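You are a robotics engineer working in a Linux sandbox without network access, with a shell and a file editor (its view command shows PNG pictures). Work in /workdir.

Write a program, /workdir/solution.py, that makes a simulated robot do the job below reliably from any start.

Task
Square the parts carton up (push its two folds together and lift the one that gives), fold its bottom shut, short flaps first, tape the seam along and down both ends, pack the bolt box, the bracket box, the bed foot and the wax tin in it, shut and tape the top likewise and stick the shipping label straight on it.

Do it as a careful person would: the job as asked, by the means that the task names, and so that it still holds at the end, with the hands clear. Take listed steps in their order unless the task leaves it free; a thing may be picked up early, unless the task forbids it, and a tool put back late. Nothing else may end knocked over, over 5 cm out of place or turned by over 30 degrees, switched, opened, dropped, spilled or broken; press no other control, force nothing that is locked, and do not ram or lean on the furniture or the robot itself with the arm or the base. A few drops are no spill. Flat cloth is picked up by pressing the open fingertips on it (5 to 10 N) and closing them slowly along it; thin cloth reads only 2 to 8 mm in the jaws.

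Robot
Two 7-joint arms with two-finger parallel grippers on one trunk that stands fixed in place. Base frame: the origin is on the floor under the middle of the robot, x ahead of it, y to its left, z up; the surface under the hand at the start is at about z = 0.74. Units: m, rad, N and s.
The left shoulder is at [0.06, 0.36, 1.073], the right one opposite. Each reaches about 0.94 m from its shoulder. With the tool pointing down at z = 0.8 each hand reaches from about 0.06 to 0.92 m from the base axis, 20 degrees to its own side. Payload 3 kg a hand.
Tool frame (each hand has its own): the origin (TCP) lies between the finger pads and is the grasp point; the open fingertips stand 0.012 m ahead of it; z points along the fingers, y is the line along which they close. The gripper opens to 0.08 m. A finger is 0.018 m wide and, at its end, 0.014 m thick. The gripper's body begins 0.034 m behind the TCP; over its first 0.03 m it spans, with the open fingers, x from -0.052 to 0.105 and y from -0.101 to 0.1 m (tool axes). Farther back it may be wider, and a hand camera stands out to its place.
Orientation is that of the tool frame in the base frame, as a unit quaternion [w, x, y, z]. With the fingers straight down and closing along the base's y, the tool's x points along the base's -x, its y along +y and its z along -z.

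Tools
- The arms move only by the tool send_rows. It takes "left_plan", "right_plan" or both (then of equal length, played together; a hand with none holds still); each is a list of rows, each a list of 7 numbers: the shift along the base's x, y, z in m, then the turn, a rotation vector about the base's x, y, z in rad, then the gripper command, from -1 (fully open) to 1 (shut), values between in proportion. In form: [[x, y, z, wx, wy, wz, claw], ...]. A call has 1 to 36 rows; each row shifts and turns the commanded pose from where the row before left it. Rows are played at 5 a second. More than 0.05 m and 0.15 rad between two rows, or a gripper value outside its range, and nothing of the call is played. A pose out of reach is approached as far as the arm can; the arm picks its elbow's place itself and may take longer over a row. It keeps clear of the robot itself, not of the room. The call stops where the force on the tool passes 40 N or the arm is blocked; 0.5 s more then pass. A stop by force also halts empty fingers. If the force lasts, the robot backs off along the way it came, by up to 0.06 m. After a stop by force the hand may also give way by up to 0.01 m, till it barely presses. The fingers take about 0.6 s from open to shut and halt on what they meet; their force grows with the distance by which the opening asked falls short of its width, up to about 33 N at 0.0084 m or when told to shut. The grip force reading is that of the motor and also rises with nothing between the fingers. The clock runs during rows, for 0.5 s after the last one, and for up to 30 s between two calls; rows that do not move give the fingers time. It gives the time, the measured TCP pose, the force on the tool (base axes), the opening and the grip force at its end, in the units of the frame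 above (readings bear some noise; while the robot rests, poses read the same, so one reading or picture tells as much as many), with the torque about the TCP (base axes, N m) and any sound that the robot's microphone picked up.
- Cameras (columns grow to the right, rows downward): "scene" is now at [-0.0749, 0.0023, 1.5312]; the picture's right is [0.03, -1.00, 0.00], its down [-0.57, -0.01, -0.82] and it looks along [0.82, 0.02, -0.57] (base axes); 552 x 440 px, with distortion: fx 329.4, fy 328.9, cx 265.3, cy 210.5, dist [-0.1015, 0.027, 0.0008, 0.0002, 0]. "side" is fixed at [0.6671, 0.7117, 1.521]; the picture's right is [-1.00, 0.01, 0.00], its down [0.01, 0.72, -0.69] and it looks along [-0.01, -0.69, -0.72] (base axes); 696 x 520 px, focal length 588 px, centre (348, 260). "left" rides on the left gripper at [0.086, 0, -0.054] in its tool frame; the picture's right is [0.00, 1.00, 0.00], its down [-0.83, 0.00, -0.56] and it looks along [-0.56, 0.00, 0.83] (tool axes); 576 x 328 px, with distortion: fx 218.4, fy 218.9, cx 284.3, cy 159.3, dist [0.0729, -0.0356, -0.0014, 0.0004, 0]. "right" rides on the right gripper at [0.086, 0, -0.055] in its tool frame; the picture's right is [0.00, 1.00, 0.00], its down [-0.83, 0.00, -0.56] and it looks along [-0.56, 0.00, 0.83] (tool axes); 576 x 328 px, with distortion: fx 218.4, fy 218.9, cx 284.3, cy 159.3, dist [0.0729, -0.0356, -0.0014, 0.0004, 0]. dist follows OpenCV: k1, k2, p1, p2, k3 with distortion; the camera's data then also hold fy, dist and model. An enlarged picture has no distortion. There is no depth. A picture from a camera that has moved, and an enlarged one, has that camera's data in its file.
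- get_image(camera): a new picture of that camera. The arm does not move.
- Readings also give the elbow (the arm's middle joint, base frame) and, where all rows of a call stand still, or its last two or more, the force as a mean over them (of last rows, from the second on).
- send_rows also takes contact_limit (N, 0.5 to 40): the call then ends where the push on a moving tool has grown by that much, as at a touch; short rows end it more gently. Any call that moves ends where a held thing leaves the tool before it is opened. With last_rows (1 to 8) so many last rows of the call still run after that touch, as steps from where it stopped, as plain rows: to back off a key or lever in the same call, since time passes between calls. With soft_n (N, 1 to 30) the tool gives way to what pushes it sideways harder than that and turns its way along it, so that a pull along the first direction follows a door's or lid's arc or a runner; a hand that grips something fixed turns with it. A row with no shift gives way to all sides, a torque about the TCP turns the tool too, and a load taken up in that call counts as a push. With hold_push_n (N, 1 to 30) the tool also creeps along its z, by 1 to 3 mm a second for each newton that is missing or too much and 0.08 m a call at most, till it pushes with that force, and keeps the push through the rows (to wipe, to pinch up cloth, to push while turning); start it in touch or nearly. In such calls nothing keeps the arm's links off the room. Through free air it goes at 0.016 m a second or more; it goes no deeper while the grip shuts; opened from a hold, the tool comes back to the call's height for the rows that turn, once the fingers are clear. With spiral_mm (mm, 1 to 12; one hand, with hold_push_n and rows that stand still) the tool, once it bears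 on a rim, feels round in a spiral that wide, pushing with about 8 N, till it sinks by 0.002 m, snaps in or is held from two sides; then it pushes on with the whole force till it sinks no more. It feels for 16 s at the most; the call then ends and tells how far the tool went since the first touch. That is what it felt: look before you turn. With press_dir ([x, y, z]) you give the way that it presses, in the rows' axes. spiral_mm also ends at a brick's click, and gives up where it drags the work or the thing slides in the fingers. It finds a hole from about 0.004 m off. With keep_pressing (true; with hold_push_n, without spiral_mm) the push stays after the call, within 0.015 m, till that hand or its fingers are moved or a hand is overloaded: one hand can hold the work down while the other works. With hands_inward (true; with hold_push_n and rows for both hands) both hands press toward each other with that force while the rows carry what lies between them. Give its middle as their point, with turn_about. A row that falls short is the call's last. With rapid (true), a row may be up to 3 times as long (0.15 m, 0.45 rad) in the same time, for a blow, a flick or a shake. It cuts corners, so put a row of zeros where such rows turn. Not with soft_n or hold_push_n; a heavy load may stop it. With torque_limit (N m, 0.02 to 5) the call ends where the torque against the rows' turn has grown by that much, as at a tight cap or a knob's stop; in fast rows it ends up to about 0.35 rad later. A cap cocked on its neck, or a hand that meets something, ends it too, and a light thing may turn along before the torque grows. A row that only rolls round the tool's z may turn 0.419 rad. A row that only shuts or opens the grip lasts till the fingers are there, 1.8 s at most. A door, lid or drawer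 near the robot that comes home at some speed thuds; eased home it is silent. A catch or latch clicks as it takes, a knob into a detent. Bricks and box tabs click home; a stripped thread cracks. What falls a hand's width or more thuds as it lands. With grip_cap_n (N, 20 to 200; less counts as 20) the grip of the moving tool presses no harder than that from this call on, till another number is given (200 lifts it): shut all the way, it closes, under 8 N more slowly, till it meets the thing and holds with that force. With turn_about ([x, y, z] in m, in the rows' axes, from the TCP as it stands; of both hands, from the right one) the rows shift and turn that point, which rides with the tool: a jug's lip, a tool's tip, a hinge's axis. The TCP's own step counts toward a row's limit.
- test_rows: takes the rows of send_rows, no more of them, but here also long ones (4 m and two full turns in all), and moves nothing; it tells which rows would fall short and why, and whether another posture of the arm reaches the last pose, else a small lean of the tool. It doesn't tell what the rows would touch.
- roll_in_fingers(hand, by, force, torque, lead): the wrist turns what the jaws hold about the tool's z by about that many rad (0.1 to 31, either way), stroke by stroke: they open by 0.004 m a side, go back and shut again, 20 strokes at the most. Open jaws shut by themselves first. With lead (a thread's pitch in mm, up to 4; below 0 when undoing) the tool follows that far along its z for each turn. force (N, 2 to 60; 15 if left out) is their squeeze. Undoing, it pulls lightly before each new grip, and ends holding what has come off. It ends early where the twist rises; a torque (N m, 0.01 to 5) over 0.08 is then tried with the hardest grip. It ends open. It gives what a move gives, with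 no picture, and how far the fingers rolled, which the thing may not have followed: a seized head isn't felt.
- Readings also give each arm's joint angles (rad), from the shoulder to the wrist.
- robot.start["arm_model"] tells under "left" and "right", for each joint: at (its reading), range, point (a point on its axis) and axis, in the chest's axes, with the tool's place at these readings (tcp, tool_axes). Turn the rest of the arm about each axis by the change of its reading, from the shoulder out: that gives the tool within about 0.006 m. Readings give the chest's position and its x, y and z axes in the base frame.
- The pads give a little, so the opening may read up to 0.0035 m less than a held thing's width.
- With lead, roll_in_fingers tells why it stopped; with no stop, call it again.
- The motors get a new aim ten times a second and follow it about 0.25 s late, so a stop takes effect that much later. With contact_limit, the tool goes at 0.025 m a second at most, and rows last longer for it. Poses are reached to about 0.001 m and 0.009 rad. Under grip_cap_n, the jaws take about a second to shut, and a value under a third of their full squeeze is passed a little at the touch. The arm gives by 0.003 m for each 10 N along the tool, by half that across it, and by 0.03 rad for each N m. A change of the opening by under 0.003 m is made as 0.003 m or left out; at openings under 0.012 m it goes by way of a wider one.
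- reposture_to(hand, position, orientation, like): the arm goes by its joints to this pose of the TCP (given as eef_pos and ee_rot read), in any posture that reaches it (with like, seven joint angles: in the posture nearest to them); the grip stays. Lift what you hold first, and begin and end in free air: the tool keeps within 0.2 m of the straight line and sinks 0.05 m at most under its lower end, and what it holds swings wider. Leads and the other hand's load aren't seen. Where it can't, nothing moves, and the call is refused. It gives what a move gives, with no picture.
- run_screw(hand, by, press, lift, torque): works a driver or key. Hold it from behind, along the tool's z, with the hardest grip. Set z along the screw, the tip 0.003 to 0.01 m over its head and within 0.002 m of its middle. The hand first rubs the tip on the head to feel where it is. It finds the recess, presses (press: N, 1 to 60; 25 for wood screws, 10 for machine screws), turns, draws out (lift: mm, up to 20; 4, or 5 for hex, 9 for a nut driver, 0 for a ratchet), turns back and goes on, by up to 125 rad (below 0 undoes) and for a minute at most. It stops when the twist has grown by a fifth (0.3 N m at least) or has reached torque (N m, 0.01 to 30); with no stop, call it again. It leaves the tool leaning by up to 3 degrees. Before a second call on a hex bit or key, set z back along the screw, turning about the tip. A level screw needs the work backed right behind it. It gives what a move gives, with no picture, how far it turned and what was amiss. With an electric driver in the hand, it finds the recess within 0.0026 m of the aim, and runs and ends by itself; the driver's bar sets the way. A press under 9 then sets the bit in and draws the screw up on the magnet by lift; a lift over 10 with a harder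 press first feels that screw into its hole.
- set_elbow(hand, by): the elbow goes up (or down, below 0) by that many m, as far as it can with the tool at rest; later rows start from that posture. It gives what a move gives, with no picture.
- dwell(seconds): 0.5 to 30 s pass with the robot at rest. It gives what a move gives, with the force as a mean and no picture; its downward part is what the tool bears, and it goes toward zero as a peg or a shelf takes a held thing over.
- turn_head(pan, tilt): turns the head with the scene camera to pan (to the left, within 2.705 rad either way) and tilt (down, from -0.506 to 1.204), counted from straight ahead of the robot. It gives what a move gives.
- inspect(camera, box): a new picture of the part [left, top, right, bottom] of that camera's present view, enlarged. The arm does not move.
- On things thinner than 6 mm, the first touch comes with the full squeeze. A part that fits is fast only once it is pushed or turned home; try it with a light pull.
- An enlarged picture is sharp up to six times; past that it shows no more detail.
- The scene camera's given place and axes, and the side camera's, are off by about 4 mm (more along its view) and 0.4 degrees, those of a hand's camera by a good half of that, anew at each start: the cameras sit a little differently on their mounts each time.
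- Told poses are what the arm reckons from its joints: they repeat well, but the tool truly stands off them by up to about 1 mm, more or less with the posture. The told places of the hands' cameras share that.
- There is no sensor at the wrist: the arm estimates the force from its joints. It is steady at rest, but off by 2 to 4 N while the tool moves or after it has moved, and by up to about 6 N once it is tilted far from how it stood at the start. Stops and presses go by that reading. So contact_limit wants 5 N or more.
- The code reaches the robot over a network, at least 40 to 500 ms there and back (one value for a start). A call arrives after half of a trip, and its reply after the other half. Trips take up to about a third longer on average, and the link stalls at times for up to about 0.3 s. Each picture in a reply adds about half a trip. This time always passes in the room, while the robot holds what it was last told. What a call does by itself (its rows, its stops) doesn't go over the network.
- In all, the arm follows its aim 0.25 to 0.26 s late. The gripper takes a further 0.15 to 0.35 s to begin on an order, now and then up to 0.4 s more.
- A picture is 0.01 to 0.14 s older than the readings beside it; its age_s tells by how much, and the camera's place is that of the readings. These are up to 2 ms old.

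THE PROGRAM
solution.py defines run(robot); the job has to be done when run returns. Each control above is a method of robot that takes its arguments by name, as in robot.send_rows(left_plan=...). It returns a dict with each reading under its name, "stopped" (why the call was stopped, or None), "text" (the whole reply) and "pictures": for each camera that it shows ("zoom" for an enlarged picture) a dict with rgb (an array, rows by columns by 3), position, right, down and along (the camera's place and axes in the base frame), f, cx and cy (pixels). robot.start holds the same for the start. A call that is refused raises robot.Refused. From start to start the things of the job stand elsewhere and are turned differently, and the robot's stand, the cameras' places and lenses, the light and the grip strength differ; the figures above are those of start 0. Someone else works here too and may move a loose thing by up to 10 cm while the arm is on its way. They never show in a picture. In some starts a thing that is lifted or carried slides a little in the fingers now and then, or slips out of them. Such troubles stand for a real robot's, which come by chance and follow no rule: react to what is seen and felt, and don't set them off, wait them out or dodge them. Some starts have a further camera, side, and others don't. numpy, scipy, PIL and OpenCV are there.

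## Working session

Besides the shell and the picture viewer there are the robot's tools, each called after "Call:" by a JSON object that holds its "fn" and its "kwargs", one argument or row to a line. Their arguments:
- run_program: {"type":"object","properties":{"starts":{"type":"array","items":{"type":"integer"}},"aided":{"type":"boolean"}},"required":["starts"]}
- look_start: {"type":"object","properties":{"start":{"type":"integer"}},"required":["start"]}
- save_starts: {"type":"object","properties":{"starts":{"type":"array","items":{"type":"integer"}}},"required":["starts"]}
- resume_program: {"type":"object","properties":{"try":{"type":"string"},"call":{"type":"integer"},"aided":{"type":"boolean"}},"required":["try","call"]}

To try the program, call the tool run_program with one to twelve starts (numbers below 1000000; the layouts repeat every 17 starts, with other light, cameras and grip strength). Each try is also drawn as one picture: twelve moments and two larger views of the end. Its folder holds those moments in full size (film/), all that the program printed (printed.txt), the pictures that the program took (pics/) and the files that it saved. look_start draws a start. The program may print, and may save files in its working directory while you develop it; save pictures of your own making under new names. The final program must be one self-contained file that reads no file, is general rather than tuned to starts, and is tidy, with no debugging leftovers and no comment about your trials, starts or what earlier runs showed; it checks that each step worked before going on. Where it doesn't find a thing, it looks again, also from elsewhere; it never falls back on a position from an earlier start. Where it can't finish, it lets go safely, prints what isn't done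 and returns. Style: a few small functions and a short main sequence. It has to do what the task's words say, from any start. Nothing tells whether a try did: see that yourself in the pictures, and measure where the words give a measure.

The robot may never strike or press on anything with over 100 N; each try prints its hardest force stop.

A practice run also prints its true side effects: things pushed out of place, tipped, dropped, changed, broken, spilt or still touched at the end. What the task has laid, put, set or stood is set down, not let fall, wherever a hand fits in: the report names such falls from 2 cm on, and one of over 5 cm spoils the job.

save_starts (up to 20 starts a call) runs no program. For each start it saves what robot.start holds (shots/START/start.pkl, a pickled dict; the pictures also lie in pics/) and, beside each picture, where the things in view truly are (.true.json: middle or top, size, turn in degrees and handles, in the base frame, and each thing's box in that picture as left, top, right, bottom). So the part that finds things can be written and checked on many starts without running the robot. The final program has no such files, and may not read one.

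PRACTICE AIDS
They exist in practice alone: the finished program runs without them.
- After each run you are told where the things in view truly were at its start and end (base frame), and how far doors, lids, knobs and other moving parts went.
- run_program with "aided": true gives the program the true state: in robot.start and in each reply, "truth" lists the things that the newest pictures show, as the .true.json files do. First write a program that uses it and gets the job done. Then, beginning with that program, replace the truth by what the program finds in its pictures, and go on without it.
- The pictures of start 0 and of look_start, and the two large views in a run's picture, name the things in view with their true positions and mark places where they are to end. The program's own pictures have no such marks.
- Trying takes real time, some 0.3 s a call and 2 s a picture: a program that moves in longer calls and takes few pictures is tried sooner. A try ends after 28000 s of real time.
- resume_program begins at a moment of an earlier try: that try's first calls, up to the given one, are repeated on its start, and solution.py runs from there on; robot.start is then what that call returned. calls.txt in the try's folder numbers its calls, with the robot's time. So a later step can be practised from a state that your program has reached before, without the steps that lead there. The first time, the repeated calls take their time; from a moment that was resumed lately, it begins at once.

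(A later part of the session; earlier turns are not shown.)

```bash
cd /workdir; cat dev/src/10_core.py dev/src/15_things.py
```

```text
"""Squares up, tapes, packs, shuts and labels the parts carton.

Lengths are in metres and angles in degrees. Places on a thing are given
"along" and "across" it, heights in the base frame.
"""
from collections import namedtuple
from contextlib import suppress
from dataclasses import dataclass, replace
from functools import partial
from itertools import cycle, product
from operator import itemgetter

import cv2
import numpy as np
from scipy.spatial.transform import Rotation

SIDE = {"left": 1, "right": -1}
BOTH = tuple(SIDE)
TABLE = 0.74
OPEN, SHUT = 0.08, 0.0
TIP = (0, 0, 0.012)                      # the fingertips, in the tool frame
X, Y, Z = np.eye(3)

CARD = 0.0035
HALF_L, HALF_W = 0.1118, 0.0768          # the carton's middle to the middle of its walls
WALL, FLAP = 0.101, 0.077
FLAT_L, FLAT_W = 0.185, 0.127            # half sizes of the flat carton
UPSIDE_DOWN = TABLE + WALL + FLAP        # height of the upper creases, standing on open flaps
UPRIGHT = TABLE + WALL + CARD            # the same, standing on the shut bottom
SPREAD = -65                             # how far the long flaps stay spread for packing
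CREASE_TIME = 2.0                        # seconds for which a crease is held bent


class Snag(Exception):
    """A move did not go as planned; the step may be tried again."""


class Cramped(Exception):
    """With the carton where it is, no hand gets at a thing or no camera sees it; the argument is its place."""


class Failed(Exception):
    """The job cannot be carried on."""


# ---------------------------------------------------------------- geometry

Pose = namedtuple("Pose", "p R gap", defaults=[None])


def sin(angle):
    return np.sin(np.radians(angle))


def cos(angle):
    return np.cos(np.radians(angle))


def wrap(angle, period=360):
    return (angle + period / 2) % period - period / 2


def spin(axis, angle):
    return Rotation.from_rotvec(axis * np.radians(angle)).as_matrix()


def tool(yaw=0, pitch=0, roll=0):
    """The fingers' orientation: down at zero, closing along y, the camera toward the robot."""
    return spin(Z, yaw) @ spin(Y, pitch) @ spin(X, roll) @ np.diag([-1.0, 1, -1])


def at(point, R, local=TIP, gap=None):
    """The pose that brings the tool's own point `local` to `point`."""
    return Pose(np.asarray(point, float) - R @ local, R, gap)


def shifted(pose, shift, gap=None):
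    return Pose(pose.p + shift, pose.R, pose.gap if gap is None else gap)


@dataclass
class Place:
    """Where a thing stands on the table."""
    x: float
    y: float
    yaw: float = 0.0

    def point(self, along=0.0, across=0.0, z=TABLE):
        return np.array([self.x, self.y, z]) + spin(Z, self.yaw) @ [along, across, 0]

    def points(self, local):
        """Points given in the thing's own frame, with heights over the table."""
        return self.point() + local @ spin(Z, self.yaw).T

    def toward(self, goal, share):
        x, y, yaw = (a + (b - a) * share for a, b in ((self.x, goal.x), (self.y, goal.y), (self.yaw, goal.yaw)))
        return replace(self, x=x, y=y, yaw=yaw)

    def distance(self, other):
        return np.hypot(self.x - other.x, self.y - other.y)

    def near(self, other, distance, angle=360, period=180):
        return self.distance(other) < distance and abs(wrap(self.yaw - other.yaw, period)) < angle

    def facing(self, yaw):
        """The same place for a thing whose ends are alike, its yaw within 90 of `yaw`."""
        return replace(self, yaw=yaw + wrap(self.yaw - yaw, 180))


def carried(pose, start, goal):
    """The pose that goes along with a thing that is moved from `start` to `goal`."""
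    turn = spin(Z, goal.yaw - start.yaw)
    return Pose(goal.point() + turn @ (pose.p - start.point()), turn @ pose.R, pose.gap)


@dataclass
class Lying(Place):
    """The carton on its side. Its short walls lie flat at 0 and stand square at 90."""
    opening: float = 0.0

    def flat(self):
        """Where its middle would be if it fell flat."""
        return Place(*self.point(-HALF_W * (1 - cos(self.opening)))[:2], self.yaw)


@dataclass
class Carton(Place):
    """The standing carton. Its upper flaps stand up at 0 and lie shut at 90."""
    rim: float = UPRIGHT
    long_flaps: float = 0.0
    short_flaps: float = 0.0
    skew: float = 0.0


SPOT = Place(0.66, 0.04, -45)            # where, and at which heading, the carton is worked on


# ---------------------------------------------------------------- the arms

SHOULDER = {hand: np.array([0.06, side * 0.36, 1.073]) for hand, side in SIDE.items()}
HOME = {hand: Pose(np.array([0.58, SPOT.y + side * 0.22, 1.21]), tool(), OPEN)
        for hand, side in SIDE.items()}
HOME_JOINTS = {"left": [0.09, -0.1, 0.1, 1.83, 0, 1.41, 0.18],
               "right": [0.16, -0.04, 0.17, 1.76, 0, 1.42, 0.33]}


def wrist_yaw(hand, R):
    """The tool's yaw, counted within the range through which that wrist can turn."""
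    _, _, z, w = Rotation.from_matrix(R @ tool()).as_quat()
    middle = -65 * SIDE[hand]
    return middle + wrap(np.degrees(2 * np.arctan2(z, w)) - middle)


def wrist(hand, pose):
    """Where the wrist's centre comes to lie."""
    joint = pose.p - 0.207 * pose.R[:, 2]
    toward = pose.R[:, :2] @ pose.R[:, :2].T @ (SHOULDER[hand] - joint)
    return joint + 0.088 * toward / np.linalg.norm(toward)


def reach_left(hand, pose):
    return 0.715 - np.linalg.norm(wrist(hand, pose) - SHOULDER[hand])


def claw(gap):
    return float(1 - 2 * gap / OPEN)


class Rig:
    """The two arms, moved through absolute poses."""

    def __init__(self, robot):
        self.robot = robot
        self.state = robot.start
        self.aim = {hand: self.pose(hand)._replace(gap=OPEN) for hand in SIDE}

    def pose(self, hand):
        w, x, y, z = self.state[hand + "_ee_rot"]
        return Pose(np.array(self.state[hand + "_eef_pos"]),
                    Rotation.from_quat([x, y, z, w]).as_matrix())

    def gap(self, hand):
        return self.state[hand + "_finger_gap"]

    def settle(self, hands):
        """Takes the measured poses as the commanded ones."""
        for hand in hands:
            self.aim[hand] = self.pose(hand)._replace(gap=self.aim[hand].gap)

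    def move(self, speed=0.048, turn=0.14, rows=1, **paths):
        """Takes the named hands through their poses together, at `speed` m and `turn` rad a row."""
        paths = {hand: [path] if isinstance(path, Pose) else path for hand, path in paths.items()}
        plans = {hand: [] for hand in paths}
        for k in range(max(map(len, paths.values()))):
            steps = {}
            for hand, path in paths.items():
                last, goal = self.aim[hand], path[min(k, len(path) - 1)]
                steps[hand] = np.r_[goal.p - last.p, Rotation.from_matrix(goal.R @ last.R.T).as_rotvec()]
                self.aim[hand] = goal._replace(gap=last.gap if goal.gap is None else goal.gap)
            count = int(np.ceil(max(max(np.linalg.norm(s[:3]) / speed, np.linalg.norm(s[3:]) / turn, rows)
                                    for s in steps.values()) - 1e-6))
            for hand, step in steps.items():
                plans[hand] += [[*(step / count).tolist(), claw(self.aim[hand].gap)]] * count
        for k in range(0, max(map(len, plans.values())), 36):
            self.state = self.robot.send_rows(**{hand + "_plan": plan[k:k + 36] for hand, plan in plans.items()})
            if self.state["stopped"]:
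                self.settle(BOTH)
                raise Snag(self.state["stopped"])
        if any(np.linalg.norm(self.pose(hand).p - self.aim[hand].p) > 0.025 for hand in paths):
            self.settle(paths)
            raise Snag("a hand fell short of its aim")

    def both(self, path, **pace):
        """Moves both hands through path(side), the side being 1 for the left and -1 for the right."""
        self.move(left=path(1), right=path(-1), **pace)

    def grip(self, hand, gap):
        self.move(rows=4, **{hand: self.aim[hand]._replace(gap=gap)})

    def wait(self, seconds):
        self.state = self.robot.dwell(seconds=seconds)

    def travel(self, clear=1.0, **goals):
        """Goes up to the height `clear`, over, turning the way that the wrist allows, and down."""
        paths = {}
        for hand, goal in goals.items():
            start = self.aim[hand]
            yaws = wrist_yaw(hand, start.R), wrist_yaw(hand, goal.R)
            upright = spin(Z, -yaws[0]) @ start.R
            lean = Rotation.from_matrix(spin(Z, -yaws[1]) @ goal.R @ upright.T).as_rotvec()
            ends = [np.r_[p[:2], max(p[2], clear)] for p in (start.p, goal.p)]
            over = [Pose(ends[0] + (ends[1] - ends[0]) * share,
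                         spin(Z, np.interp(share, (0, 1), yaws))
                         @ Rotation.from_rotvec(lean * share).as_matrix() @ upright,
                         goal.gap if share else None) for share in np.linspace(0, 1, 5)]
            paths[hand] = [shifted(pose, min(reach_left(hand, pose) - spare, 0) * X)
                           for pose, spare in zip(over, (0.025, 0.045, 0.045, 0.045, 0.025))] + [goal]
        self.move(**paths)

    def reposture(self, hand, pose, joints):
        x, y, z, w = Rotation.from_matrix(pose.R).as_quat().tolist()
        self.state = self.robot.reposture_to(hand=hand, position=pose.p.tolist(),
                                             orientation=[w, x, y, z], like=list(joints))
        self.settle([hand])

    def lower_elbow(self, hand, height):
        excess = self.state[hand + "_elbow"][2] - height
        if excess > 0.01:
            self.state = self.robot.set_elbow(hand=hand, by=-float(excess))
            self.settle([hand])

    def home(self, hands=BOTH):
        """Brings empty hands to where their cameras overlook the table, the arms unwound."""
        try:
            self.travel(**{hand: HOME[hand] for hand in hands})
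        except Snag:
            if self.state["stopped"]:
                raise
        for hand in hands:
            wound = np.abs(np.subtract(self.state[hand + "_joint angles"], HOME_JOINTS[hand])).max() > 0.7
            if wound or np.linalg.norm(self.pose(hand).p - HOME[hand].p) > 0.02:
                self.reposture(hand, HOME[hand], HOME_JOINTS[hand])

    def holds(self, hand):
        return self.aim[hand].gap == SHUT and self.gap(hand) > 0.002

    def set_down(self, hands, lowest=TABLE, force=6):
        """Lowers the hands till what they hold touches something, but no deeper than to `lowest`."""
        step = float(lowest - min(self.aim[hand].p[2] for hand in hands)) / 12
        self.state = self.robot.send_rows(contact_limit=force, **{
            hand + "_plan": [[0, 0, step, 0, 0, 0, claw(self.aim[hand].gap)]] * 12 for hand in hands})
        self.settle(hands)

    def back_off(self, hands=BOTH):
        """Sets down what the hands hold, lets go and lifts them clear."""
        for hand in hands:
            with suppress(Snag, self.robot.Refused):
                if self.holds(hand):
                    self.set_down([hand])
                self.grip(hand, min(self.gap(hand) + 0.02, OPEN))
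                back = shifted(self.aim[hand], -0.015 * self.aim[hand].R[:, 2])
                self.move(speed=0.02, **{hand: [back, shifted(back, 0.08 * Z)]})

    def pictures(self, cameras):
        return [self.robot.get_image(camera=camera)["pictures"][camera] for camera in cameras]

    def press(self, hand, pose, give, direction=-Z):
        """Takes the hand on from `pose` till the arm gives by `give`; returns how far it went on."""
        depth = give
        for _ in range(8):
            self.move(speed=0.008, **{hand: shifted(pose, depth * direction)})
            missing = give - (self.aim[hand].p - self.pose(hand).p) @ direction
            if abs(missing) < 0.2 * give or depth > 0.024:
                break
            depth += missing
        return depth


# ---------------------------------------------------------------- the things of the job

Part = namedtuple("Part", "length width height along across round base", defaults=[0, 0, False, 0])
# A thing takes up its `parts`. It is known by its `coats`, (colours, corners) pairs of which the later
# cover the earlier. It is looked for at its `headings`, and no farther ahead than `farthest`.
Thing = namedtuple("Thing", "name parts coats headings farthest", defaults=[[0], 1.005])


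def corners(part, margin=0.0):
    """A part's corners, in the frame of its thing and with heights over the table."""
    outline = [(cos(a), sin(a)) for a in range(0, 360, 20)] if part.round else product((-1, 1), repeat=2)
    return np.array([(part.along + u * (part.length / 2 + margin), part.across + v * (part.width / 2 + margin), z)
                     for u, v in outline for z in (part.base, part.height)])


def box_around(points):
    low, high = points.min(axis=0), points.max(axis=0)
    return Part(*(high - low)[:2], high[2], *(low + high)[:2] / 2, base=low[2])


def face(length, width, height, along=0, across=0, round=False):
    return corners(Part(length, width, height, along, across, round, base=height))


PRINT = ["white", "brown", "grey", "metal"]


def small_box(name, colour, length, width, height):
    body, sticker = Part(length, width, height), face(length - 0.008, width - 0.009, height)
    return Thing(name, [body], [([colour], corners(body)), (PRINT, sticker)], range(0, 180, 30))


BOLT_BOX = small_box("bolt box", "blue", 0.085, 0.048, 0.032)
BRACKET_BOX = small_box("bracket box", "green", 0.075, 0.052, 0.034)
BED_FOOT = Thing("bed foot", [Part(0.052, 0.052, 0.036, round=True)],
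                 [(["brown"], corners(Part(0.049, 0.049, 0.035, round=True)))])
WAX_TIN = Thing("wax tin", [Part(0.053, 0.053, 0.025, round=True)], [(["red"], face(0.048, 0.048, 0.025, round=True))])
ITEMS = BOLT_BOX, BRACKET_BOX, BED_FOOT, WAX_TIN

FEEDER = Thing("shipping label", [Part(0.12, 0.118, 0.075, 0, 0.03), Part(0.07, 0.105, 0.075)],
               [(["grey", "blue"], face(0.1, 0.09, 0.075, 0, 0.025)), (["white"], face(0.068, 0.105, 0.075))],
               range(-150, -29, 30))
STUCK_LABEL = Thing("label on the carton", [], [(["white"], face(0.105, 0.068, UPRIGHT + CARD - TABLE))],
                    range(0, 180, 30))

ROLL = Part(0.106, 0.106, 0.056, 0.035, 0.009, True, base=0.008)
HANDLE = Part(0.13, 0.022, 0.045, -0.088, -0.018, base=0.013)
HEAD = Part(0.026, 0.026, 0.056, 0.142, -0.0505, True, base=0.008)
GUN_COATS = {"roll": (["orange"], corners(ROLL)),
             "hub": (["red"], face(0.074, 0.074, 0.056, ROLL.along, ROLL.across, True)),
             "core": (["red"], face(0.074, 0.074, 0.008, ROLL.along, ROLL.across, True)),
             "head": (["brown"], np.vstack([corners(HEAD), corners(Part(0, 0, 0.056, 0.076, 0.04, base=0.008))])),
             "handle": (["red"], corners(HANDLE)),
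             "plate": (["grey", "white", "table"],
                       np.array([(-0.039, 0.022, 0), (0.062, 0.022, 0), (0.14, -0.052, 0), (-0.039, -0.035, 0)]))}


def tape_gun(turn, *showing):
    """The gun as it lies after this turn, known by the coats that then show."""
    lowest = min((solid @ turn[2]).min() for _, solid in GUN_COATS.values())
    coats = {name: (colours, solid @ turn.T - lowest * Z) for name, (colours, solid) in GUN_COATS.items()}
    return Thing("red tape gun", [box_around(coats[name][1]) for name in ("roll", "head", "handle")],
                 [coats[name] for name in showing], range(-180, 180, 15))


def tumbled(item, turn):
    """The item after this turn, known by its own colour, within which print may show."""
    solid = (corners(item.parts[0]) - item.parts[0].height / 2 * Z) @ turn.T
    middle, own = -solid[:, 2].min() * Z, item.coats[0][0]
    return Thing(item.name, [box_around(middle + solid)],
                 [(own, middle + solid), (own + PRINT, middle + 0.7 * solid)], range(0, 180, 30))


def on_edge(thing):
    return thing.parts[0].height > thing.parts[0].width


GUN = tape_gun(np.eye(3), "roll", "hub", "handle")
GUN_ON_BACK = tape_gun(spin(X, 180), "roll", "core", "head", "handle", "plate")
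GUN_ON_ROLLER = tape_gun(spin(Y, -6.5) @ spin(X, 90), "roll", "head", "handle")
GUN_ON_TREAD = tape_gun(spin(Y, -21) @ spin(X, -90), "roll", "head", "handle")
BOX_TURNS = spin(X, 180), spin(X, 90), spin(X, 90) @ spin(Z, 90)
FALLEN = {GUN.name: [GUN_ON_BACK, GUN_ON_ROLLER, GUN_ON_TREAD],
          BOLT_BOX.name: [tumbled(BOLT_BOX, turn) for turn in BOX_TURNS],
          BRACKET_BOX.name: [tumbled(BRACKET_BOX, turn) for turn in BOX_TURNS],
          WAX_TIN.name: [WAX_TIN._replace(coats=[(["metal"], face(0.05, 0.05, 0.025, round=True))], farthest=0.935)]}


def carton_solids(carton):
    """The carton as convex sets of corners."""
    if isinstance(carton, Lying):
        opening = min(carton.opening, 110)
        shear, height = 0.075 * cos(opening), 0.15 * sin(opening) + 2 * CARD
        return [np.array([(u * 0.111 + lean, v * FLAT_W, z) for u, v in product((-1, 1), repeat=2)
                          for lean, z in ((shear, 0), (-shear, height))])]
    rim, length, width = carton.rim - TABLE, HALF_L + CARD / 2, HALF_W + CARD / 2
    solids = [corners(Part(2 * length, 2 * width, rim))]
    for side in 1, -1:
        solids.append([(u * HALF_L, side * (width - reach * sin(carton.long_flaps)),
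                        rim + reach * cos(carton.long_flaps)) for u, reach in product((-1, 1), (0, FLAP))])
        solids.append([(side * (length - reach * sin(carton.short_flaps)), v * (HALF_W - CARD),
                        rim - CARD + reach * cos(carton.short_flaps)) for v, reach in product((-1, 1), (0, FLAP))])
    return [np.array(solid) for solid in solids]


def as_obstacle(carton, margin=0.0):
    return carton, [box_around(corners(box_around(solid), margin)) for solid in carton_solids(carton)]
```

```bash
cd /workdir; cat dev/src/30_carton.py
```

```text
# ---------------------------------------------------------------- squaring and turning the carton

def on_flat(flat, side, height, gap=SHUT):
    return at(flat.point(side * 0.13, 0.03, TABLE + height), tool(0, -10), gap=gap)


def slide_flat(rig, flat, goal):
    """Drags the flat carton to `goal` under a fingertip of each hand."""
    rig.both(lambda side: [on_flat(flat, side, 0.03), on_flat(flat, side, 0.0055)], speed=0.012)
    rig.both(lambda side: [on_flat(flat.toward(goal, share), side, 0.0055) for share in (0.33, 0.67, 1)], speed=0.02)
    rig.both(lambda side: on_flat(goal, side, 0.05))


def rising_fold(flat, angle, inward=0.0, up=0.0):
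    """A point just under the right fold, when the short walls have risen to `angle`."""
    return flat.point(-FLAT_L + 0.15 * (1 - cos(angle)) + inward, 0,
                      TABLE + 0.002 + 0.15 * max(sin(angle) - 0.04, 0) + up)


def break_open(rig, flat):
    """Pushes the folds together and lifts the right one till the flat carton has given."""
    def finger(side, angle, squeeze, up=0.0):
        point = (rising_fold(flat, angle, squeeze, up) if side < 0 else
                 flat.point(FLAT_L - squeeze, 0, TABLE + 0.002 + up))
        return at(point, tool(flat.yaw - 90), (0, -side * 0.014, 0.012), SHUT)

    rig.travel(**{hand: finger(side, 0, -0.014, 0.025) for hand, side in SIDE.items()})
    rising = (0, -0.014), (0, 0.008), (5, 0.008), (5, 0.015), (9, 0.015), (15, 0.011), (22, 0.006), (30, 0.003)
    rig.both(lambda side: [finger(side, *step) for step in rising], speed=0.005)
    if (rig.pose("left").p - rig.aim["left"].p)[1] > 0.006:
        rig.both(lambda side: [finger(side, 0, 0.005), finger(side, 0, -0.01)], speed=0.008)
        raise Snag("the folds did not give")
    sinking = (34, 0.002), (20, -0.002), (8, -0.004), (8, -0.02), (8, -0.02, 0.06)
    rig.both(lambda side: [finger(side, *step) for step in sinking], speed=0.015)


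def square_up(rig, flat):
    """Lifts the right fold against the left hand and bends the creases past square."""
    def backstop(outward, height=0.002):
        return at(flat.point(FLAT_L + outward, 0, TABLE + height), tool(flat.yaw - 180),
                  (-0.009, 0, 0.012), gap=0.05)

    def hook(angle, inward=0.0, up=0.0, lean=13):
        """The outer finger at the rising fold, the inner one over the panel that it carries."""
        pitch = np.interp(angle, (90, 140), (0, -10))
        return at(rising_fold(flat, angle, inward, up), tool(flat.yaw - 90, pitch, lean), (0, -0.04, 0.012), OPEN)

    rig.travel(0.86, left=backstop(0.014, 0.03), right=hook(6, -0.014, 0.03))
    rig.move(left=backstop(0.014), right=hook(6, -0.014), speed=0.006)
    squeeze = {6: 0.007, 14: 0.006, 22: 0.005, 30: 0.003}
    rig.move(left=[backstop(-s) for s in squeeze.values()],
             right=[hook(angle, s) for angle, s in squeeze.items()], speed=0.007)
    angles = range(40, 91, 10)
    # From half way on, the rising wall leans on the left hand's body, which makes room.
    rig.move(left=[backstop(max(-0.002, 0.043 - 0.054 * cos(a) / sin(a))) for a in angles],
             right=[hook(a) for a in angles], speed=0.014)
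    rig.move(right=hook(90, 0, 0.003, lean=1), speed=0.004)
    rig.move(left=[backstop(0.06, 0.03), backstop(0.16, 0.25)])
    rig.move(right=[hook(a, 0, 0.005, lean=0) for a in range(100, 141, 10)], speed=0.014)
    rig.wait(CREASE_TIME)
    rig.move(right=[hook(a, 0, 0.017, lean=0) for a in range(140, 99, -10)] + [hook(90, 0, 0.06, lean=0)], speed=0.02)


def stand_up(rig, tube, spot):
    """Takes the lying tube by its upper flap and stands it on its far end."""
    def held(share, lift, back=0.0, gap=None):
        place, roll = tube.toward(spot.facing(90), share), 90 * share
        middle = place.point(z=TABLE + (WALL / 2 + FLAP) * sin(roll) + 0.0785 * cos(roll) + lift)
        grasp = [-0.112 - back, -HALF_W * cos(tube.opening), HALF_W]
        return Pose(middle + spin(Z, place.yaw - 90) @ spin(Y, roll) @ grasp,
                    tool(place.yaw - 180, 0, 90 - roll), gap)

    rig.reposture("left", held(0, 0.06, 0.08), [0.99, 0.4, -0.13, 2.48, -2.25, 1.36, 1.4])
    rig.move(left=[held(0, 0, 0.05, 0.052), held(0, 0)], speed=0.025)
    pinch_card(rig)
    rig.move(left=[held(share, 0.045) for share in (0, 0.25, 0.5, 0.75, 1)], speed=0.025, turn=0.11)
    rig.move(left=held(1, 0), speed=0.012)
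    rig.grip("left", 0.05)
    rig.move(left=held(1, 0, 0.06))


def pinch_card(rig):
    rig.grip("left", SHUT)
    if not 0.5 * CARD < rig.gap("left") < 2 * CARD:
        raise Snag("missed the flap")


def shift_by_flap(rig, carton, spot):
    """Brings the open carton to the work spot by its left long flap."""
    def held(share, lift=0.0, back=0.0, gap=None):
        place, reach = carton.toward(spot, share), FLAP - 0.016 + back
        across, height = HALF_W - reach * sin(carton.long_flaps), carton.rim + reach * cos(carton.long_flaps)
        return Pose(place.point(0, across, height + lift), tool(place.yaw, 0, np.clip(carton.long_flaps, -20, 20)), gap)

    rig.travel(1.06, left=held(0, back=0.05, gap=0.06))
    rig.move(left=held(0), speed=0.02)
    pinch_card(rig)
    rig.move(left=[held(share, 0.005) for share in (0, 0.25, 0.5, 0.75, 1)] + [held(1)], speed=0.03)
    rig.grip("left", 0.05)
    rig.move(left=held(1, back=0.05))


def turn_over(rig, carton, spot):
    """Clamps the carton between both hands and turns it end over end onto its taped bottom."""
    def clamp(side, z, share=0.0, angle=0, off=-0.004):
        place = carton.toward(Place(0.665, spot.y, 0), share)
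        frame = spin(Z, place.yaw) @ spin(Y, angle)
        lean = (50 if angle < 90 else 25) * cos(angle)
        reach = HALF_W + CARD / 2 + 0.012 * cos(lean) + 0.009 * abs(sin(lean)) + off
        return Pose(place.point(z=z + 0.012 * abs(sin(lean))) + frame @ [-0.04, side * reach, 0],
                    frame @ tool(-90 * side, lean - 90), OPEN)

    grasp = UPSIDE_DOWN - 0.058
    rest = UPRIGHT + UPSIDE_DOWN - WALL - grasp
    rig.travel(0.96, **{hand: clamp(side, grasp + 0.03, off=0.016) for hand, side in SIDE.items()})
    rig.both(lambda side: [clamp(side, grasp, off=0.012), clamp(side, grasp)], speed=0.008)
    try:
        rig.both(lambda side: [clamp(side, grasp + 0.02, share) for share in (0, 0.25, 0.5, 0.75, 1)]
                 + [clamp(side, 0.925, 1, angle) for angle in range(0, 151, 15)]
                 + [clamp(side, 0.89, 1, 165), clamp(side, rest + 0.025, 1, 180)], speed=0.025, turn=0.11)
    except Snag:
        rig.set_down(BOTH)
        raise
    rig.both(lambda side: [clamp(side, rest, 1, 180), clamp(side, rest, 1, 180, 0.015)], speed=0.008)
    rig.both(lambda side: clamp(side, rest + 0.1, 1, 180, 0.06))


# ---------------------------------------------------------------- the flaps

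def on_short_flap(carton, side, inward, height):
    """The inner fingertip, `inward` of the short flap's crease and `height` over it."""
    lean = max(np.interp(inward, (-0.09, -0.03, 0.02), (16, 11, 0)), np.interp(height, (0.02, 0.055), (0, 6)))
    return at(carton.point(-side * (HALF_L - inward), 0, carton.rim - CARD + height),
              tool(carton.yaw + 90 - 15 * side, -lean), (0, -side * 0.047, 0.012), OPEN)


def on_long_flap(carton, side, inward, height):
    """Both fingertips, `inward` of the long flap's crease and `height` over it."""
    lean = np.interp(inward, (-0.09, -0.02), (0, 22))
    return at(carton.point(0, side * (HALF_W - inward), carton.rim + height),
              tool(carton.yaw - 90 * side, -lean), gap=OPEN)


def bend_flaps(rig, finger, carton, path, way_out):
    """Takes both hands, mirrored, through (inward, height) points and lets the creases set."""
    rig.travel(**{hand: finger(carton, side, *path[0]) for hand, side in SIDE.items()})
    rig.both(lambda side: [finger(carton, side, *point) for point in path[1:]], speed=0.016)
    rig.wait(CREASE_TIME)
    rig.both(lambda side: [finger(carton, side, *point) for point in way_out], speed=0.025)


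def behind_flap(angle):
    """Points that take a fingertip down outside a flap at `angle`, and raise a spread flap."""
    outside, top = FLAP * sin(min(angle, 0)) - 0.03, FLAP * cos(min(angle, 0))
    return ([(outside, top + 0.03), (outside, top - 0.032)]
            + [(0.06 * sin(a) - 0.009, 0.06 * cos(a) - 0.004) for a in range(-45, 0, 15) if a > angle])


def fold_short_flaps(rig, carton):
    """Bends the short flaps well past level, so that they stay down."""
    bend_flaps(rig, on_short_flap, carton,
               behind_flap(carton.short_flaps)
               + [(-0.009, 0.06), (0.021, 0.053), (0.04, 0.029), (0.045, 0.002), (0.049, -0.017),
                  (0.037, -0.033), (0.027, -0.038), (0.02, -0.038)],
               [(0.037, -0.036), (0.042, 0.03)])


def fold_long_flaps(rig, carton):
    """Bends the long flaps down to level; they spring back half way."""
    bend_flaps(rig, on_long_flap, carton,
               behind_flap(carton.long_flaps)
               + [(-0.008, 0.063), (0.014, 0.061), (0.028, 0.052), (0.038, 0.039), (0.042, 0.026),
                  (0.042, 0.014), (0.04, 0.002)],
               [(0.036, 0.03), (0.02, 0.08)])


def drag_shut(rig, carton, goal):
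    """Holds both long flaps down and draws the carton to `goal`."""
    def pressing(side, share, height):
        return on_long_flap(carton.toward(goal, share), side, 0.022, height)

    rig.travel(**{hand: pressing(side, 0, 0.09) for hand, side in SIDE.items()})
    rig.both(lambda side: [pressing(side, share, 0.002) for share in (0, 0.25, 0.5, 0.75, 1)], speed=0.012)
    rig.both(lambda side: pressing(side, 1, 0.09), speed=0.02)


def spread_long_flaps(rig, carton):
    bend_flaps(rig, on_long_flap, carton,
               [(0.03, 0.11), (0.03, 0.055)]
               + [(0.055 * sin(a) + 0.008 * cos(a), 0.055 * cos(a) + 0.004) for a in range(0, -121, -20)],
               [(-0.045, 0.05), (-0.045, 0.09)])


def spread_short_flaps(rig, carton):
    bend_flaps(rig, on_short_flap, carton,
               [(0.025, 0.11), (0.025, 0.055)]
               + [(0.055 * sin(a) + 0.008 * cos(a), 0.055 * cos(a)) for a in range(0, -76, -15)],
               [(-0.03, 0.05), (-0.02, 0.09)])
```

```bash
cd /workdir; cat dev/src/70_job.py dev/src/50_pack.py
```

```text
# ---------------------------------------------------------------- the job

FLAT, TUBE = Lying(0, 0), Lying(0, 0, yaw=90, opening=90)
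# The angles of the long and the short flaps at each stage.
RAISED, SHORT_IN, FOLDED, TAPED = (0, 0), (0, 95), (40, 95), (90, 95)
HALF_OPENED, OPENED, OPENED_SHORT_IN = (SPREAD, 0), (SPREAD, -42), (SPREAD, 95)
VIEWPOINTS = (0.15, 0, -0.08), (0.02, 0.16, -0.05), (0.1, -0.07, -0.02), (-0.07, 0.05, 0)


class Job:
    """The robot and what it has seen."""

    def __init__(self, robot):
        self.rig = Rig(robot)
        self.scene = self.seen_at = self.carton = None
        self.loose = [GUN, FEEDER, *ITEMS]
        self.places, self.lies = {}, {}  # where, and which way up, each loose thing was last seen
        self.astray = set()              # the names of those that may have fallen
        self.contents = None             # how the carton looked inside before the last try at an item
        self.rim = UPSIDE_DOWN
        self.gun_rest = None
        self.room_made = 0               # how often the carton was shifted to get at something
        self.label_reaches = cycle((0, 0.003, -0.003, 0.006))
        self.label_rubbed = False

    def scenes(self):
        """The table from above and then, for as long as more are asked for, also from elsewhere."""
        if self.seen_at is not self.rig.state:
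            self.rig.home()
            self.scene, self.seen_at = Scene(self.rig.pictures(BOTH)), self.rig.state
        scene = self.scene
        yield scene
        for x, y, z in VIEWPOINTS:
            self.rig.move(left=shifted(HOME["left"], (x, y, z)), right=shifted(HOME["right"], (x, -y, z)))
            scene = Scene(self.rig.pictures(BOTH), scene.views)
            yield scene

    def see_carton(self, *stages):
        shapes = [stage if isinstance(stage, Lying) else Carton(0, 0, 0, self.rim, *stage) for stage in stages]
        for scene in self.scenes():
            self.carton = scene.carton(shapes)
            if self.carton:
                return self.carton
        raise Failed("cannot find the carton")

    def find(self, thing, scene):
        """Notes how and where the thing lies, if it is in view."""
        astray = thing.name in self.astray
        others = [(place, [corners(part) for part in parts])
                  for place, parts in self.obstacles(thing, self.loose if astray else (GUN, FEEDER))]
        ways = [thing, *FALLEN.get(thing.name, [])] if astray else [thing]
        found = scene.thing(ways, [(self.carton, carton_solids(self.carton)), *others])
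        if found:
            self.lies[thing.name], self.places[thing.name] = found
        return found

    def survey(self, needed):
        """Notes where the loose things are, and returns those that it does not see.

        Those that are `needed` are looked at from further sides if they are missing or seem to have fallen over.
        """
        unsure = self.loose
        for scene in self.scenes():
            missing = [thing for thing in unsure if not self.find(thing, scene)]
            unsure = [thing for thing in unsure if thing in needed
                      and (thing in missing or self.lies[thing.name] is not thing and len(scene.views) < 6)]
            if not unsure:
                break
        return missing

    def locate(self, *things):
        for thing in self.survey(things):
            if thing in things:
                raise Failed(f"cannot find the {thing.name}")

    def confirm(self, hand, thing):
        """A close look from the hand that is about to take the thing."""
        place = self.places[thing.name]
        seen = Scene(self.rig.pictures([hand])).thing_near(self.lies[thing.name], place)
        if not seen or not seen.near(place, 0.018, 15):
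            raise Snag(f"the {thing.name} is no longer there")
        self.astray.add(thing.name)
        return seen

    def obstacles(self, but=None, among=None):
        return [(self.places[thing.name], self.lies[thing.name].parts) for thing in among or self.loose
                if thing.name in self.places and thing is not but]

    def beside_gun(self):
        """The least y at which the standing carton is out of the gun's way."""
        return (self.gun_rest or self.places[GUN.name]).y + 0.245

    def spot(self):
        """The carton opened on the work spot: out of the gun's way, but no farther from the right shoulder."""
        aside = max(self.beside_gun() - SPOT.y, 0)
        return Carton(SPOT.x - 0.5 * aside, SPOT.y + aside, SPOT.yaw, UPRIGHT, *OPENED)

    def flat_spot(self):
        return Place(0.615, np.clip(self.beside_gun() + 0.035, -0.055, 0.11), 90)


def shift_carton(job, goal):
    job.contents = None
    (drag_shut if job.carton.long_flaps > 20 else shift_by_flap)(job.rig, job.carton, goal)


def make_room(job, place):
    """Shifts the standing carton as far from `place` as the hands and the other things allow."""
    carton, body = job.carton, [Part(2 * HALF_L, 2 * HALF_W, WALL)]
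    points = np.vstack([outline(*obstacle) for obstacle in job.obstacles()])
    goals = [replace(carton, x=x, y=y, yaw=SPOT.yaw)
             for x, y in product((0.645, 0.68, 0.715), np.arange(job.beside_gun(), 0.3, 0.03))]
    goals = [goal for goal in goals if goal.distance(carton) > 0.05
             and all(play(hand, on_long_flap(goal, side, 0, 0)) > 0.02 for hand, side in SIDE.items())
             and distances(points, [(carton.toward(goal, share), body) for share in (0.33, 0.67, 1)]).min() > 0.008]
    job.room_made += 1
    if not goals or job.room_made > 5:
        raise Failed("a thing that is needed stays out of sight or reach")
    shift_carton(job, max(goals, key=place.distance))


def move_item(job, item, grasp, way):
    rig, lie, clear = job.rig, job.lies[item.name], 0.88 if isinstance(job.carton, Lying) else 0.97
    rig.travel(clear, **{grasp.hand: shifted(grasp.pick, 0.035 * Z - 0.03 * grasp.pick.R[:, 2], OPEN)})
    seen = job.confirm(grasp.hand, item)
    grasp = grasp._replace(pick=carried(grasp.pick, job.places.pop(item.name), seen))
    grip_item(rig, lie, seen, grasp.hand, grasp.pick)
    carry(rig, grasp, way, clear)
    if lie is item:
        job.astray.remove(item.name)


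def free_places(job, start, obstacles):
    """Clear places on the table; first those that are roomy, near `start` and not across the carton from it."""
    points = np.array(list(product(np.arange(0.62, 0.87, 0.04), np.arange(-0.5, 0.51, 0.04), [TABLE])))
    clearance = np.minimum(distances(points, [*obstacles, as_obstacle(job.spot())]),
                           job.scene.inside_table(points) + 0.02)
    ways = np.linspace(start.point(), points, 8)
    across = np.min([distances(way, [as_obstacle(job.carton)]) for way in ways], axis=0) < 0.01
    cost = 0.15 * np.linalg.norm(points - start.point(), axis=1) - np.minimum(clearance, 0.11) + 0.03 * across
    return [Place(*points[k, :2]) for k in np.argsort(cost) if clearance[k] > 0.075]


def make_ready(job, item, room):
    """Returns True if the item can be packed at the work spot with this much room; else tips, fetches or drags it."""
    lie, place, others = job.lies[item.name], job.places[item.name], job.obstacles(but=item)
    obstacles, nearer = [*others, as_obstacle(job.carton)], replace(place, x=place.x - 0.05)
    if on_edge(lie):
        tip_over(job.rig, lie, place, obstacles)
    elif plan_packing(item, place, job.spot(), others).room >= room:
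        return True
    elif grasp := plan_fetching(item, place, job.spot(), obstacles, free_places(job, place, obstacles)):
        move_item(job, item, grasp, [0.04 * Z])
    elif place.x > 0.88 and distances(outline(nearer, lie.parts), obstacles).min() > 0.005:
        drag(job.rig, lie, place, nearer, obstacles)
    else:
        raise Cramped(place)


def restore_gun(job):
    """Makes the next move that brings a fallen gun back to where and how it lay."""
    lie, gun = job.lies[GUN.name], job.places[GUN.name]
    obstacles = [*job.obstacles(but=GUN), as_obstacle(job.carton, 0.015)]
    if on_edge(lie):
        return tip_over(job.rig, lie, gun, obstacles)
    room, pick, flip = plan_hanging(lie, gun, obstacles)
    if room < 0.002:
        return drag(job.rig, lie, gun, within_reach(lie, gun, obstacles), obstacles)
    job.rig.travel(1.05, right=shifted(pick, 0.035 * Z - 0.03 * pick.R[:, 2], OPEN))
    hang_and_lay(job.rig, carried(pick, gun, job.confirm("right", GUN)), laying_down(job.gun_rest, flip))


def gun_in_place(job):
    """Whether the gun lies as it did or, if it is still to be used, near enough to that to be taken as it is."""
    gun = job.places[GUN.name]
    handy = (not job.scene.tape_along(job.carton)
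             and room_at("right", on_gun(gun), [*job.obstacles(but=GUN), as_obstacle(job.carton)]) > 0.01)
    return job.lies[GUN.name] is GUN and gun.near(job.gun_rest or gun, 0.09 if handy else 0.035, 20, period=360)


def is_taped(job):
    carton = job.see_carton(TAPED)
    if not job.scene.tape_along(carton):
        return False
    job.rig.travel(**{hand: facing_end(carton, side) for hand, side in SIDE.items()})
    return Scene(job.rig.pictures(BOTH)).tape_down_ends(carton)


# Each step looks first. It returns True if it sees its work done, and otherwise does the next part of it.

def lay_out(job):
    """Brings the flat carton to where both hands get at its folds."""
    flat = job.see_carton(FLAT).flat()
    job.locate(*(thing for thing in job.loose if thing.name not in job.places))
    if flat.near(job.flat_spot(), 0.02, 6):
        return True
    job.rig.travel(**{hand: on_flat(flat, side, 0.12, OPEN) for hand, side in SIDE.items()})
    seen = Scene(job.rig.pictures(BOTH)).carton([FLAT])
    if not seen or not seen.flat().near(flat, 0.02, 10):
        raise Snag("the carton is no longer there")
    slide_flat(job.rig, flat, job.flat_spot())


def gather(job):
    """While the carton is still flat, fetches the items that it would later bar the way to."""
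    job.see_carton(FLAT)
    job.locate(*ITEMS)
    for item in sorted(ITEMS, key=lambda item: -job.places[item.name].x):
        with suppress(Cramped):
            if not make_ready(job, item, 0.005):
                return False
    return True


def square(job):
    lying = job.see_carton(FLAT, TUBE)
    if lying.opening > 75:
        return True
    if not lying.flat().near(job.flat_spot(), 0.04, 12):
        lay_out(job)
    else:
        break_open(job.rig, lying.flat())
        square_up(job.rig, job.see_carton(FLAT).flat())


def stand(job):
    carton = job.see_carton(FLAT, TUBE, RAISED)
    if isinstance(carton, Carton):
        return True
    if square(job):
        stand_up(job.rig, carton, job.spot())


def shut(job):
    carton = job.see_carton(RAISED, SHORT_IN, FOLDED, OPENED, OPENED_SHORT_IN)
    if carton.long_flaps > 20:
        return True
    if not carton.near(job.spot(), 0.015, 6):
        shift_carton(job, job.spot())
    elif carton.short_flaps < 30:
        fold_short_flaps(job.rig, carton)
    else:
        fold_long_flaps(job.rig, carton)


def tape(job):
    rig, carton = job.rig, job.see_carton(FOLDED, TAPED)
    if GUN in job.survey([GUN]):
        raise Cramped(carton)
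    if not gun_in_place(job):
        return restore_gun(job)
    if not carton.near(job.spot(), 0.028, 9):
        return drag_shut(rig, carton, job.spot())
    if is_taped(job):
        return True
    hold_shut(rig, carton)
    reach_gun(rig, job.places[GUN.name])
    gun = job.confirm("right", GUN)
    job.gun_rest = job.gun_rest or gun
    hold = grip_gun(rig, gun)
    try:
        lay_tape(rig, carton, lift_gun(rig, gun, hold))
    finally:
        rig.back_off(["left"])
        put_gun_back(rig, carton, job.gun_rest, hold)


def turn(job):
    carton = job.see_carton(TAPED)
    if np.median(job.scene.seam(carton)) < 0.28:
        job.rim = UPRIGHT
        return True
    turn_over(job.rig, carton, job.spot())


def spread(job):
    carton = job.see_carton(RAISED, HALF_OPENED, OPENED)
    if not carton.near(job.spot(), 0.015, 6):
        shift_carton(job, job.spot())
    elif carton.long_flaps > SPREAD + 20:
        spread_long_flaps(job.rig, carton)
    elif carton.short_flaps > -22:
        spread_short_flaps(job.rig, carton)
    else:
        return True


def pack(job, item):
    carton = job.see_carton(OPENED)
    contents = job.scene.contents(carton)
    filled = job.contents is not None and (np.abs(contents - job.contents).max(axis=3) > 0.15).mean() > 0.05
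    missing = item in job.survey([] if filled and item.name not in job.astray else [item])
    if missing and filled:
        job.loose.remove(item)
        job.contents = None
        return True
    job.contents = contents
    if missing:
        raise Cramped(carton)
    grasp = plan_packing(item, job.places[item.name], carton, job.obstacles(but=item))
    if grasp.room > 0.002 and not on_edge(job.lies[item.name]):
        move_item(job, item, grasp, way_into(carton, item))
    elif make_ready(job, item, 0.012 if carton.near(job.spot(), 0.015, 6) else 0.005):
        shift_carton(job, job.spot())


def label(job):
    rig, carton = job.rig, job.see_carton(TAPED)
    stuck = job.scene.thing_near(STUCK_LABEL, Place(*carton.point(0, LABEL_ACROSS)[:2], carton.yaw))
    if not stuck:
        job.locate(FEEDER)
        reach_label(rig, job.places[FEEDER.name])
        take_label(rig, job.places[FEEDER.name], next(job.label_reaches))
        stick_label(rig, carton)
    elif not stuck.near(carton, 0.08, 8):
        raise Failed("the label sits askew")
    elif job.label_rubbed:
        return True
    rub_label(rig, carton)
    job.label_rubbed = True


STEPS = [("lay the flat carton out", lay_out), ("bring the parts within reach", gather),
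         ("square the carton up", square), ("stand it on end", stand),
         ("fold its bottom shut", shut), ("tape the bottom", tape),
         ("turn the carton over", turn), ("open its top", spread),
         *((f"pack the {item.name}", partial(pack, item=item)) for item in ITEMS),
         ("fold the top shut", shut), ("tape the top", tape), ("stick the label on", label)]


def attempt(job, step):
    try:
        return step(job)
    except Cramped as cramped:
        return make_room(job, *cramped.args)


def complete(job, step):
    """Repeats the step till it sees its work done, backing off after each snag."""
    snags = []
    for _ in range(30):
        try:
            if attempt(job, step):
                return
        except (Snag, job.rig.robot.Refused) as snag:
            snags.append(snag)
            job.rig.back_off()
            if len(snags) > 9:
                break
    raise Failed(snags[-1] if snags else "it does not come out right")


def run(robot):
    job = Job(robot)
    for number, (_, step) in enumerate(STEPS):
        try:
            complete(job, step)
        except Failed as reason:
            with suppress(Snag, robot.Refused):
                job.rig.home()
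            print(f"Stopped: {reason}. Not done:", "; ".join(name for name, _ in STEPS[number:]))
            return
    print("The carton is packed, taped and labelled.")


# ---------------------------------------------------------------- planning grasps

def balls(xs, ys, zs, radius):
    return [(x, y, z, radius) for x in xs for y in ys for z in zs]


# The hand as balls in the tool frame: body, camera, plug, last link and, at the end, the fingers.
HAND = np.array(balls((-0.018, 0, 0.018), np.linspace(-0.089, 0.089, 11), (-0.046, -0.07, -0.093), 0.012)
                + balls((0.079, 0.095), (-0.006, 0.006), (-0.059, -0.072), 0.011)
                + balls((-0.041,), (-0.03, 0, 0.03), (-0.053, -0.07), 0.012)
                + balls((0,), (0,), (-0.15, -0.18, -0.21), 0.052)
                + balls((0,), (-0.045, 0.045), (0.002, -0.012, -0.027), 0.01))
FLOOR = TABLE + CARD

# The hand only fits into the carton with its fingers closing along it, so the items make two stacks at its middle.
# For each item: its place across the carton, the height at which it is let go, the hand's turn and its leans.
Stowage = namedtuple("Stowage", "across release turn leans")
STOWAGE = {"bolt box": Stowage(0.031, FLOOR + 0.006, -90, (25, 30)),
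           "bracket box": Stowage(0.034, FLOOR + 0.038, 90, (-5, 0)),
           "bed foot": Stowage(-0.045, FLOOR + 0.013, 90, (25,)),
           "wax tin": Stowage(-0.044, FLOOR + 0.041, 90, (15, 20))}

Grasp = namedtuple("Grasp", "hand pick put room")


def hand_points(pose):
    points = HAND[:, :3].copy()
    if pose.gap == SHUT:
        points[-6:, 1] *= 0.15
    return pose.p + points @ pose.R.T


def forearm_points(hand, pose):
    """The wrist's centre, and the forearm's end, which carries it from one side."""
    centre = wrist(hand, pose)
    aside = np.cross(centre - pose.p, pose.R[:, 2])
    return [centre, centre + 0.08 * SIDE[hand] * aside / np.linalg.norm(aside)]


def play(hand, pose):
    """How far the arm is from being stretched straight, and its wrist from its stops in turning and bending."""
    span, fingers = wrist(hand, pose) - SHOULDER[hand], pose.R[:, 2]
    length, heading = np.linalg.norm(span), np.arctan2(span[1], span[0])
    twist = abs(SIDE[hand] * (wrist_yaw(hand, pose.R) - np.degrees(heading)) + 45)
    forearm_slope = np.arcsin(span[2] / length) - np.arccos(min((length ** 2 + 0.0475) / (0.786 * length), 1))
    bend = forearm_slope + np.arctan2(-fingers[2], fingers[:2] @ [np.cos(heading), np.sin(heading)])
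    return min(reach_left(hand, pose), 0.002 * (145 - twist), 0.05 * (bend + 0.2))


def distances(points, obstacles):
    """Each point's distance from the nearest of the obstacles, which are (place, parts) pairs."""
    gaps = []
    for place, parts in obstacles:
        for part in parts:
            d = np.abs((points - place.point(part.along, part.across)) @ spin(Z, place.yaw))
            if part.round:
                d[:, 0], d[:, 1] = np.hypot(d[:, 0], d[:, 1]), 0
            gaps.append(np.linalg.norm(np.maximum(d - [part.length / 2, part.width / 2, part.height], 0), axis=1))
    return np.min(gaps, axis=0)


def outline(place, parts):
    return place.points(np.vstack([corners(part) for part in parts]))


def room_at(hand, pose, obstacles):
    """The least margin that the arm has in this pose: in its reach, over the table and among the obstacles."""
    reach = play(hand, pose)
    if reach < 0:
        return reach
    points, radii = np.vstack([forearm_points(hand, pose), hand_points(pose)]), np.r_[0.06, 0.055, HAND[:, 3]]
    return min(reach, (points[:, 2] - radii - TABLE)[:-6].min(), (distances(points, obstacles) - radii).min())


def on_item(item, point, yaw, lean, offset=0.0, roll=0):
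    """The hand high up on an item that stands on `point`."""
    part = item.parts[0]
    height = max(part.height - (0.008 if roll else 0.003),
                 0.004 + 0.012 * cos(lean) + 0.009 * abs(sin(lean)) + 0.048 * abs(sin(roll)))
    return Pose(point + spin(Z, yaw) @ [offset, 0, height], tool(yaw, 0, roll) @ spin(Y, lean))


def best_of(options):
    """Of (grasp, cost) pairs, the grasp with the most room that reaches least toward the back of the table."""
    def merit(option):
        (hand, pick, put, room), cost = option
        outermost = (hand_points(pick)[:, 0] + HAND[:, 3]).max()
        turning = abs(wrist_yaw(hand, pick.R) - wrist_yaw(hand, put.R))
        return min(room, 0.012) + 0.1 * min(room, 0.04) - 0.15 * max(outermost - 0.95, 0) - 1.5e-5 * turning - cost

    return max(options, key=merit)[0]


def plan_packing(item, place, carton, obstacles):
    """Chooses the hand, its heading and its lean for taking the item straight into the carton."""
    part, (across, release, turn, leans) = item.parts[0], STOWAGE[item.name]
    headings, offsets = (range(0, 360, 15), [0]) if part.round else ([place.yaw, place.yaw + 180], [0, -0.012, 0.012])
    obstacles, options = [*obstacles, as_obstacle(carton)], []
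    for hand, yaw, lean, offset, tilt in product(SIDE, headings, leans, offsets, (0, -10, 10)):
        pick = on_item(item, place.point(), yaw, lean + tilt, offset)
        put = on_item(item, carton.point(0, across, release + abs(sin(tilt)) * part.length / 4),
                      carton.yaw + turn, lean, offset)
        room = min(play(hand, put), room_at(hand, pick, obstacles))
        options.append((Grasp(hand, pick, put, room), 0.3 * abs(offset) + 0.0005 * abs(tilt)))
    return best_of(options)


def plan_fetching(item, place, carton, obstacles, free_places):
    """For an item that cannot be packed from where it stands: a move, if any, to a place from which it can."""
    headings, offset = (range(0, 360, 10), 0.007) if item.parts[0].round else (place.yaw + np.r_[0, 180], 0.02)
    options = []
    for hand, yaw, askew, lean, shift, roll in product(SIDE, headings, [0] if item.parts[0].round else [0, -15, 15],
                                                       range(-35, 56, 5), (0, -offset, offset), (0, -16, 16)):
        pick = on_item(item, place.point(), yaw + askew, lean, shift, roll)
        options.append((Grasp(hand, pick, pick, room_at(hand, pick, obstacles)),
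                        0.0002 * abs(roll) + 0.0001 * abs(askew) + 0.00002 * abs(lean) + 0.05 * abs(shift)))
    hand, pick, _, room = best_of(options)
    puts = []
    for free, turn in product(free_places if room > 0 else [], (0, 45, -45, 90, -90)):
        goal = replace(free, yaw=place.yaw + turn)
        put = shifted(carried(pick, place, goal), 0.003 * Z)
        if room_at(hand, put, obstacles) > min(room, 0.012):
            puts.append((plan_packing(item, goal, carton, obstacles).room, put))
            if puts[-1][0] > 0.01 or len(puts) > 20:
                break
    return Grasp(hand, pick, max(puts, key=itemgetter(0))[1], room) if puts else None


# ---------------------------------------------------------------- packing

def way_into(carton, item):
    """Shifts from the item's place in the carton: in clear of the wall, then over to it, past the other stack."""
    across, release, _, _ = STOWAGE[item.name]
    inward, rim = -0.012 * np.sign(across) * spin(Z, carton.yaw) @ Y, (carton.rim - release) * Z
    return [inward + rim + 0.03 * Z, inward + rim - 0.008 * Z, rim - 0.028 * Z]


def grip_item(rig, item, place, hand, pick):
    rig.move(speed=0.015, **{hand: [shifted(pick, 0.03 * Z), pick]})
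    rig.grip(hand, SHUT)
    seen = Scene(rig.pictures([hand])).thing_near(item, place)
    if not 0.02 < rig.gap(hand) < item.parts[0].width + 0.012 or seen and not seen.near(place, 0.02):
        raise Snag(f"missed the {item.name}")


def carry(rig, grasp, way, clear):
    """Takes the gripped item over things at the height `clear`, and sets it down by `way`."""
    hand, pick, put, _ = grasp
    way = [shifted(put, shift) for shift in way]
    try:
        rig.move(speed=0.015, **{hand: shifted(pick, 0.03 * Z)})
        rig.travel(clear, **{hand: way[0]})
        rig.move(speed=0.012, **{hand: way})
    except Snag:
        if rig.holds(hand):
            rig.travel(clear, **{hand: shifted(pick, 0.03 * Z)})
        raise
    rig.set_down([hand], put.p[2], force=12)
    rig.grip(hand, min(rig.gap(hand) + 0.021, OPEN))
    rig.move(speed=0.02, **{hand: way[::-1]})
```

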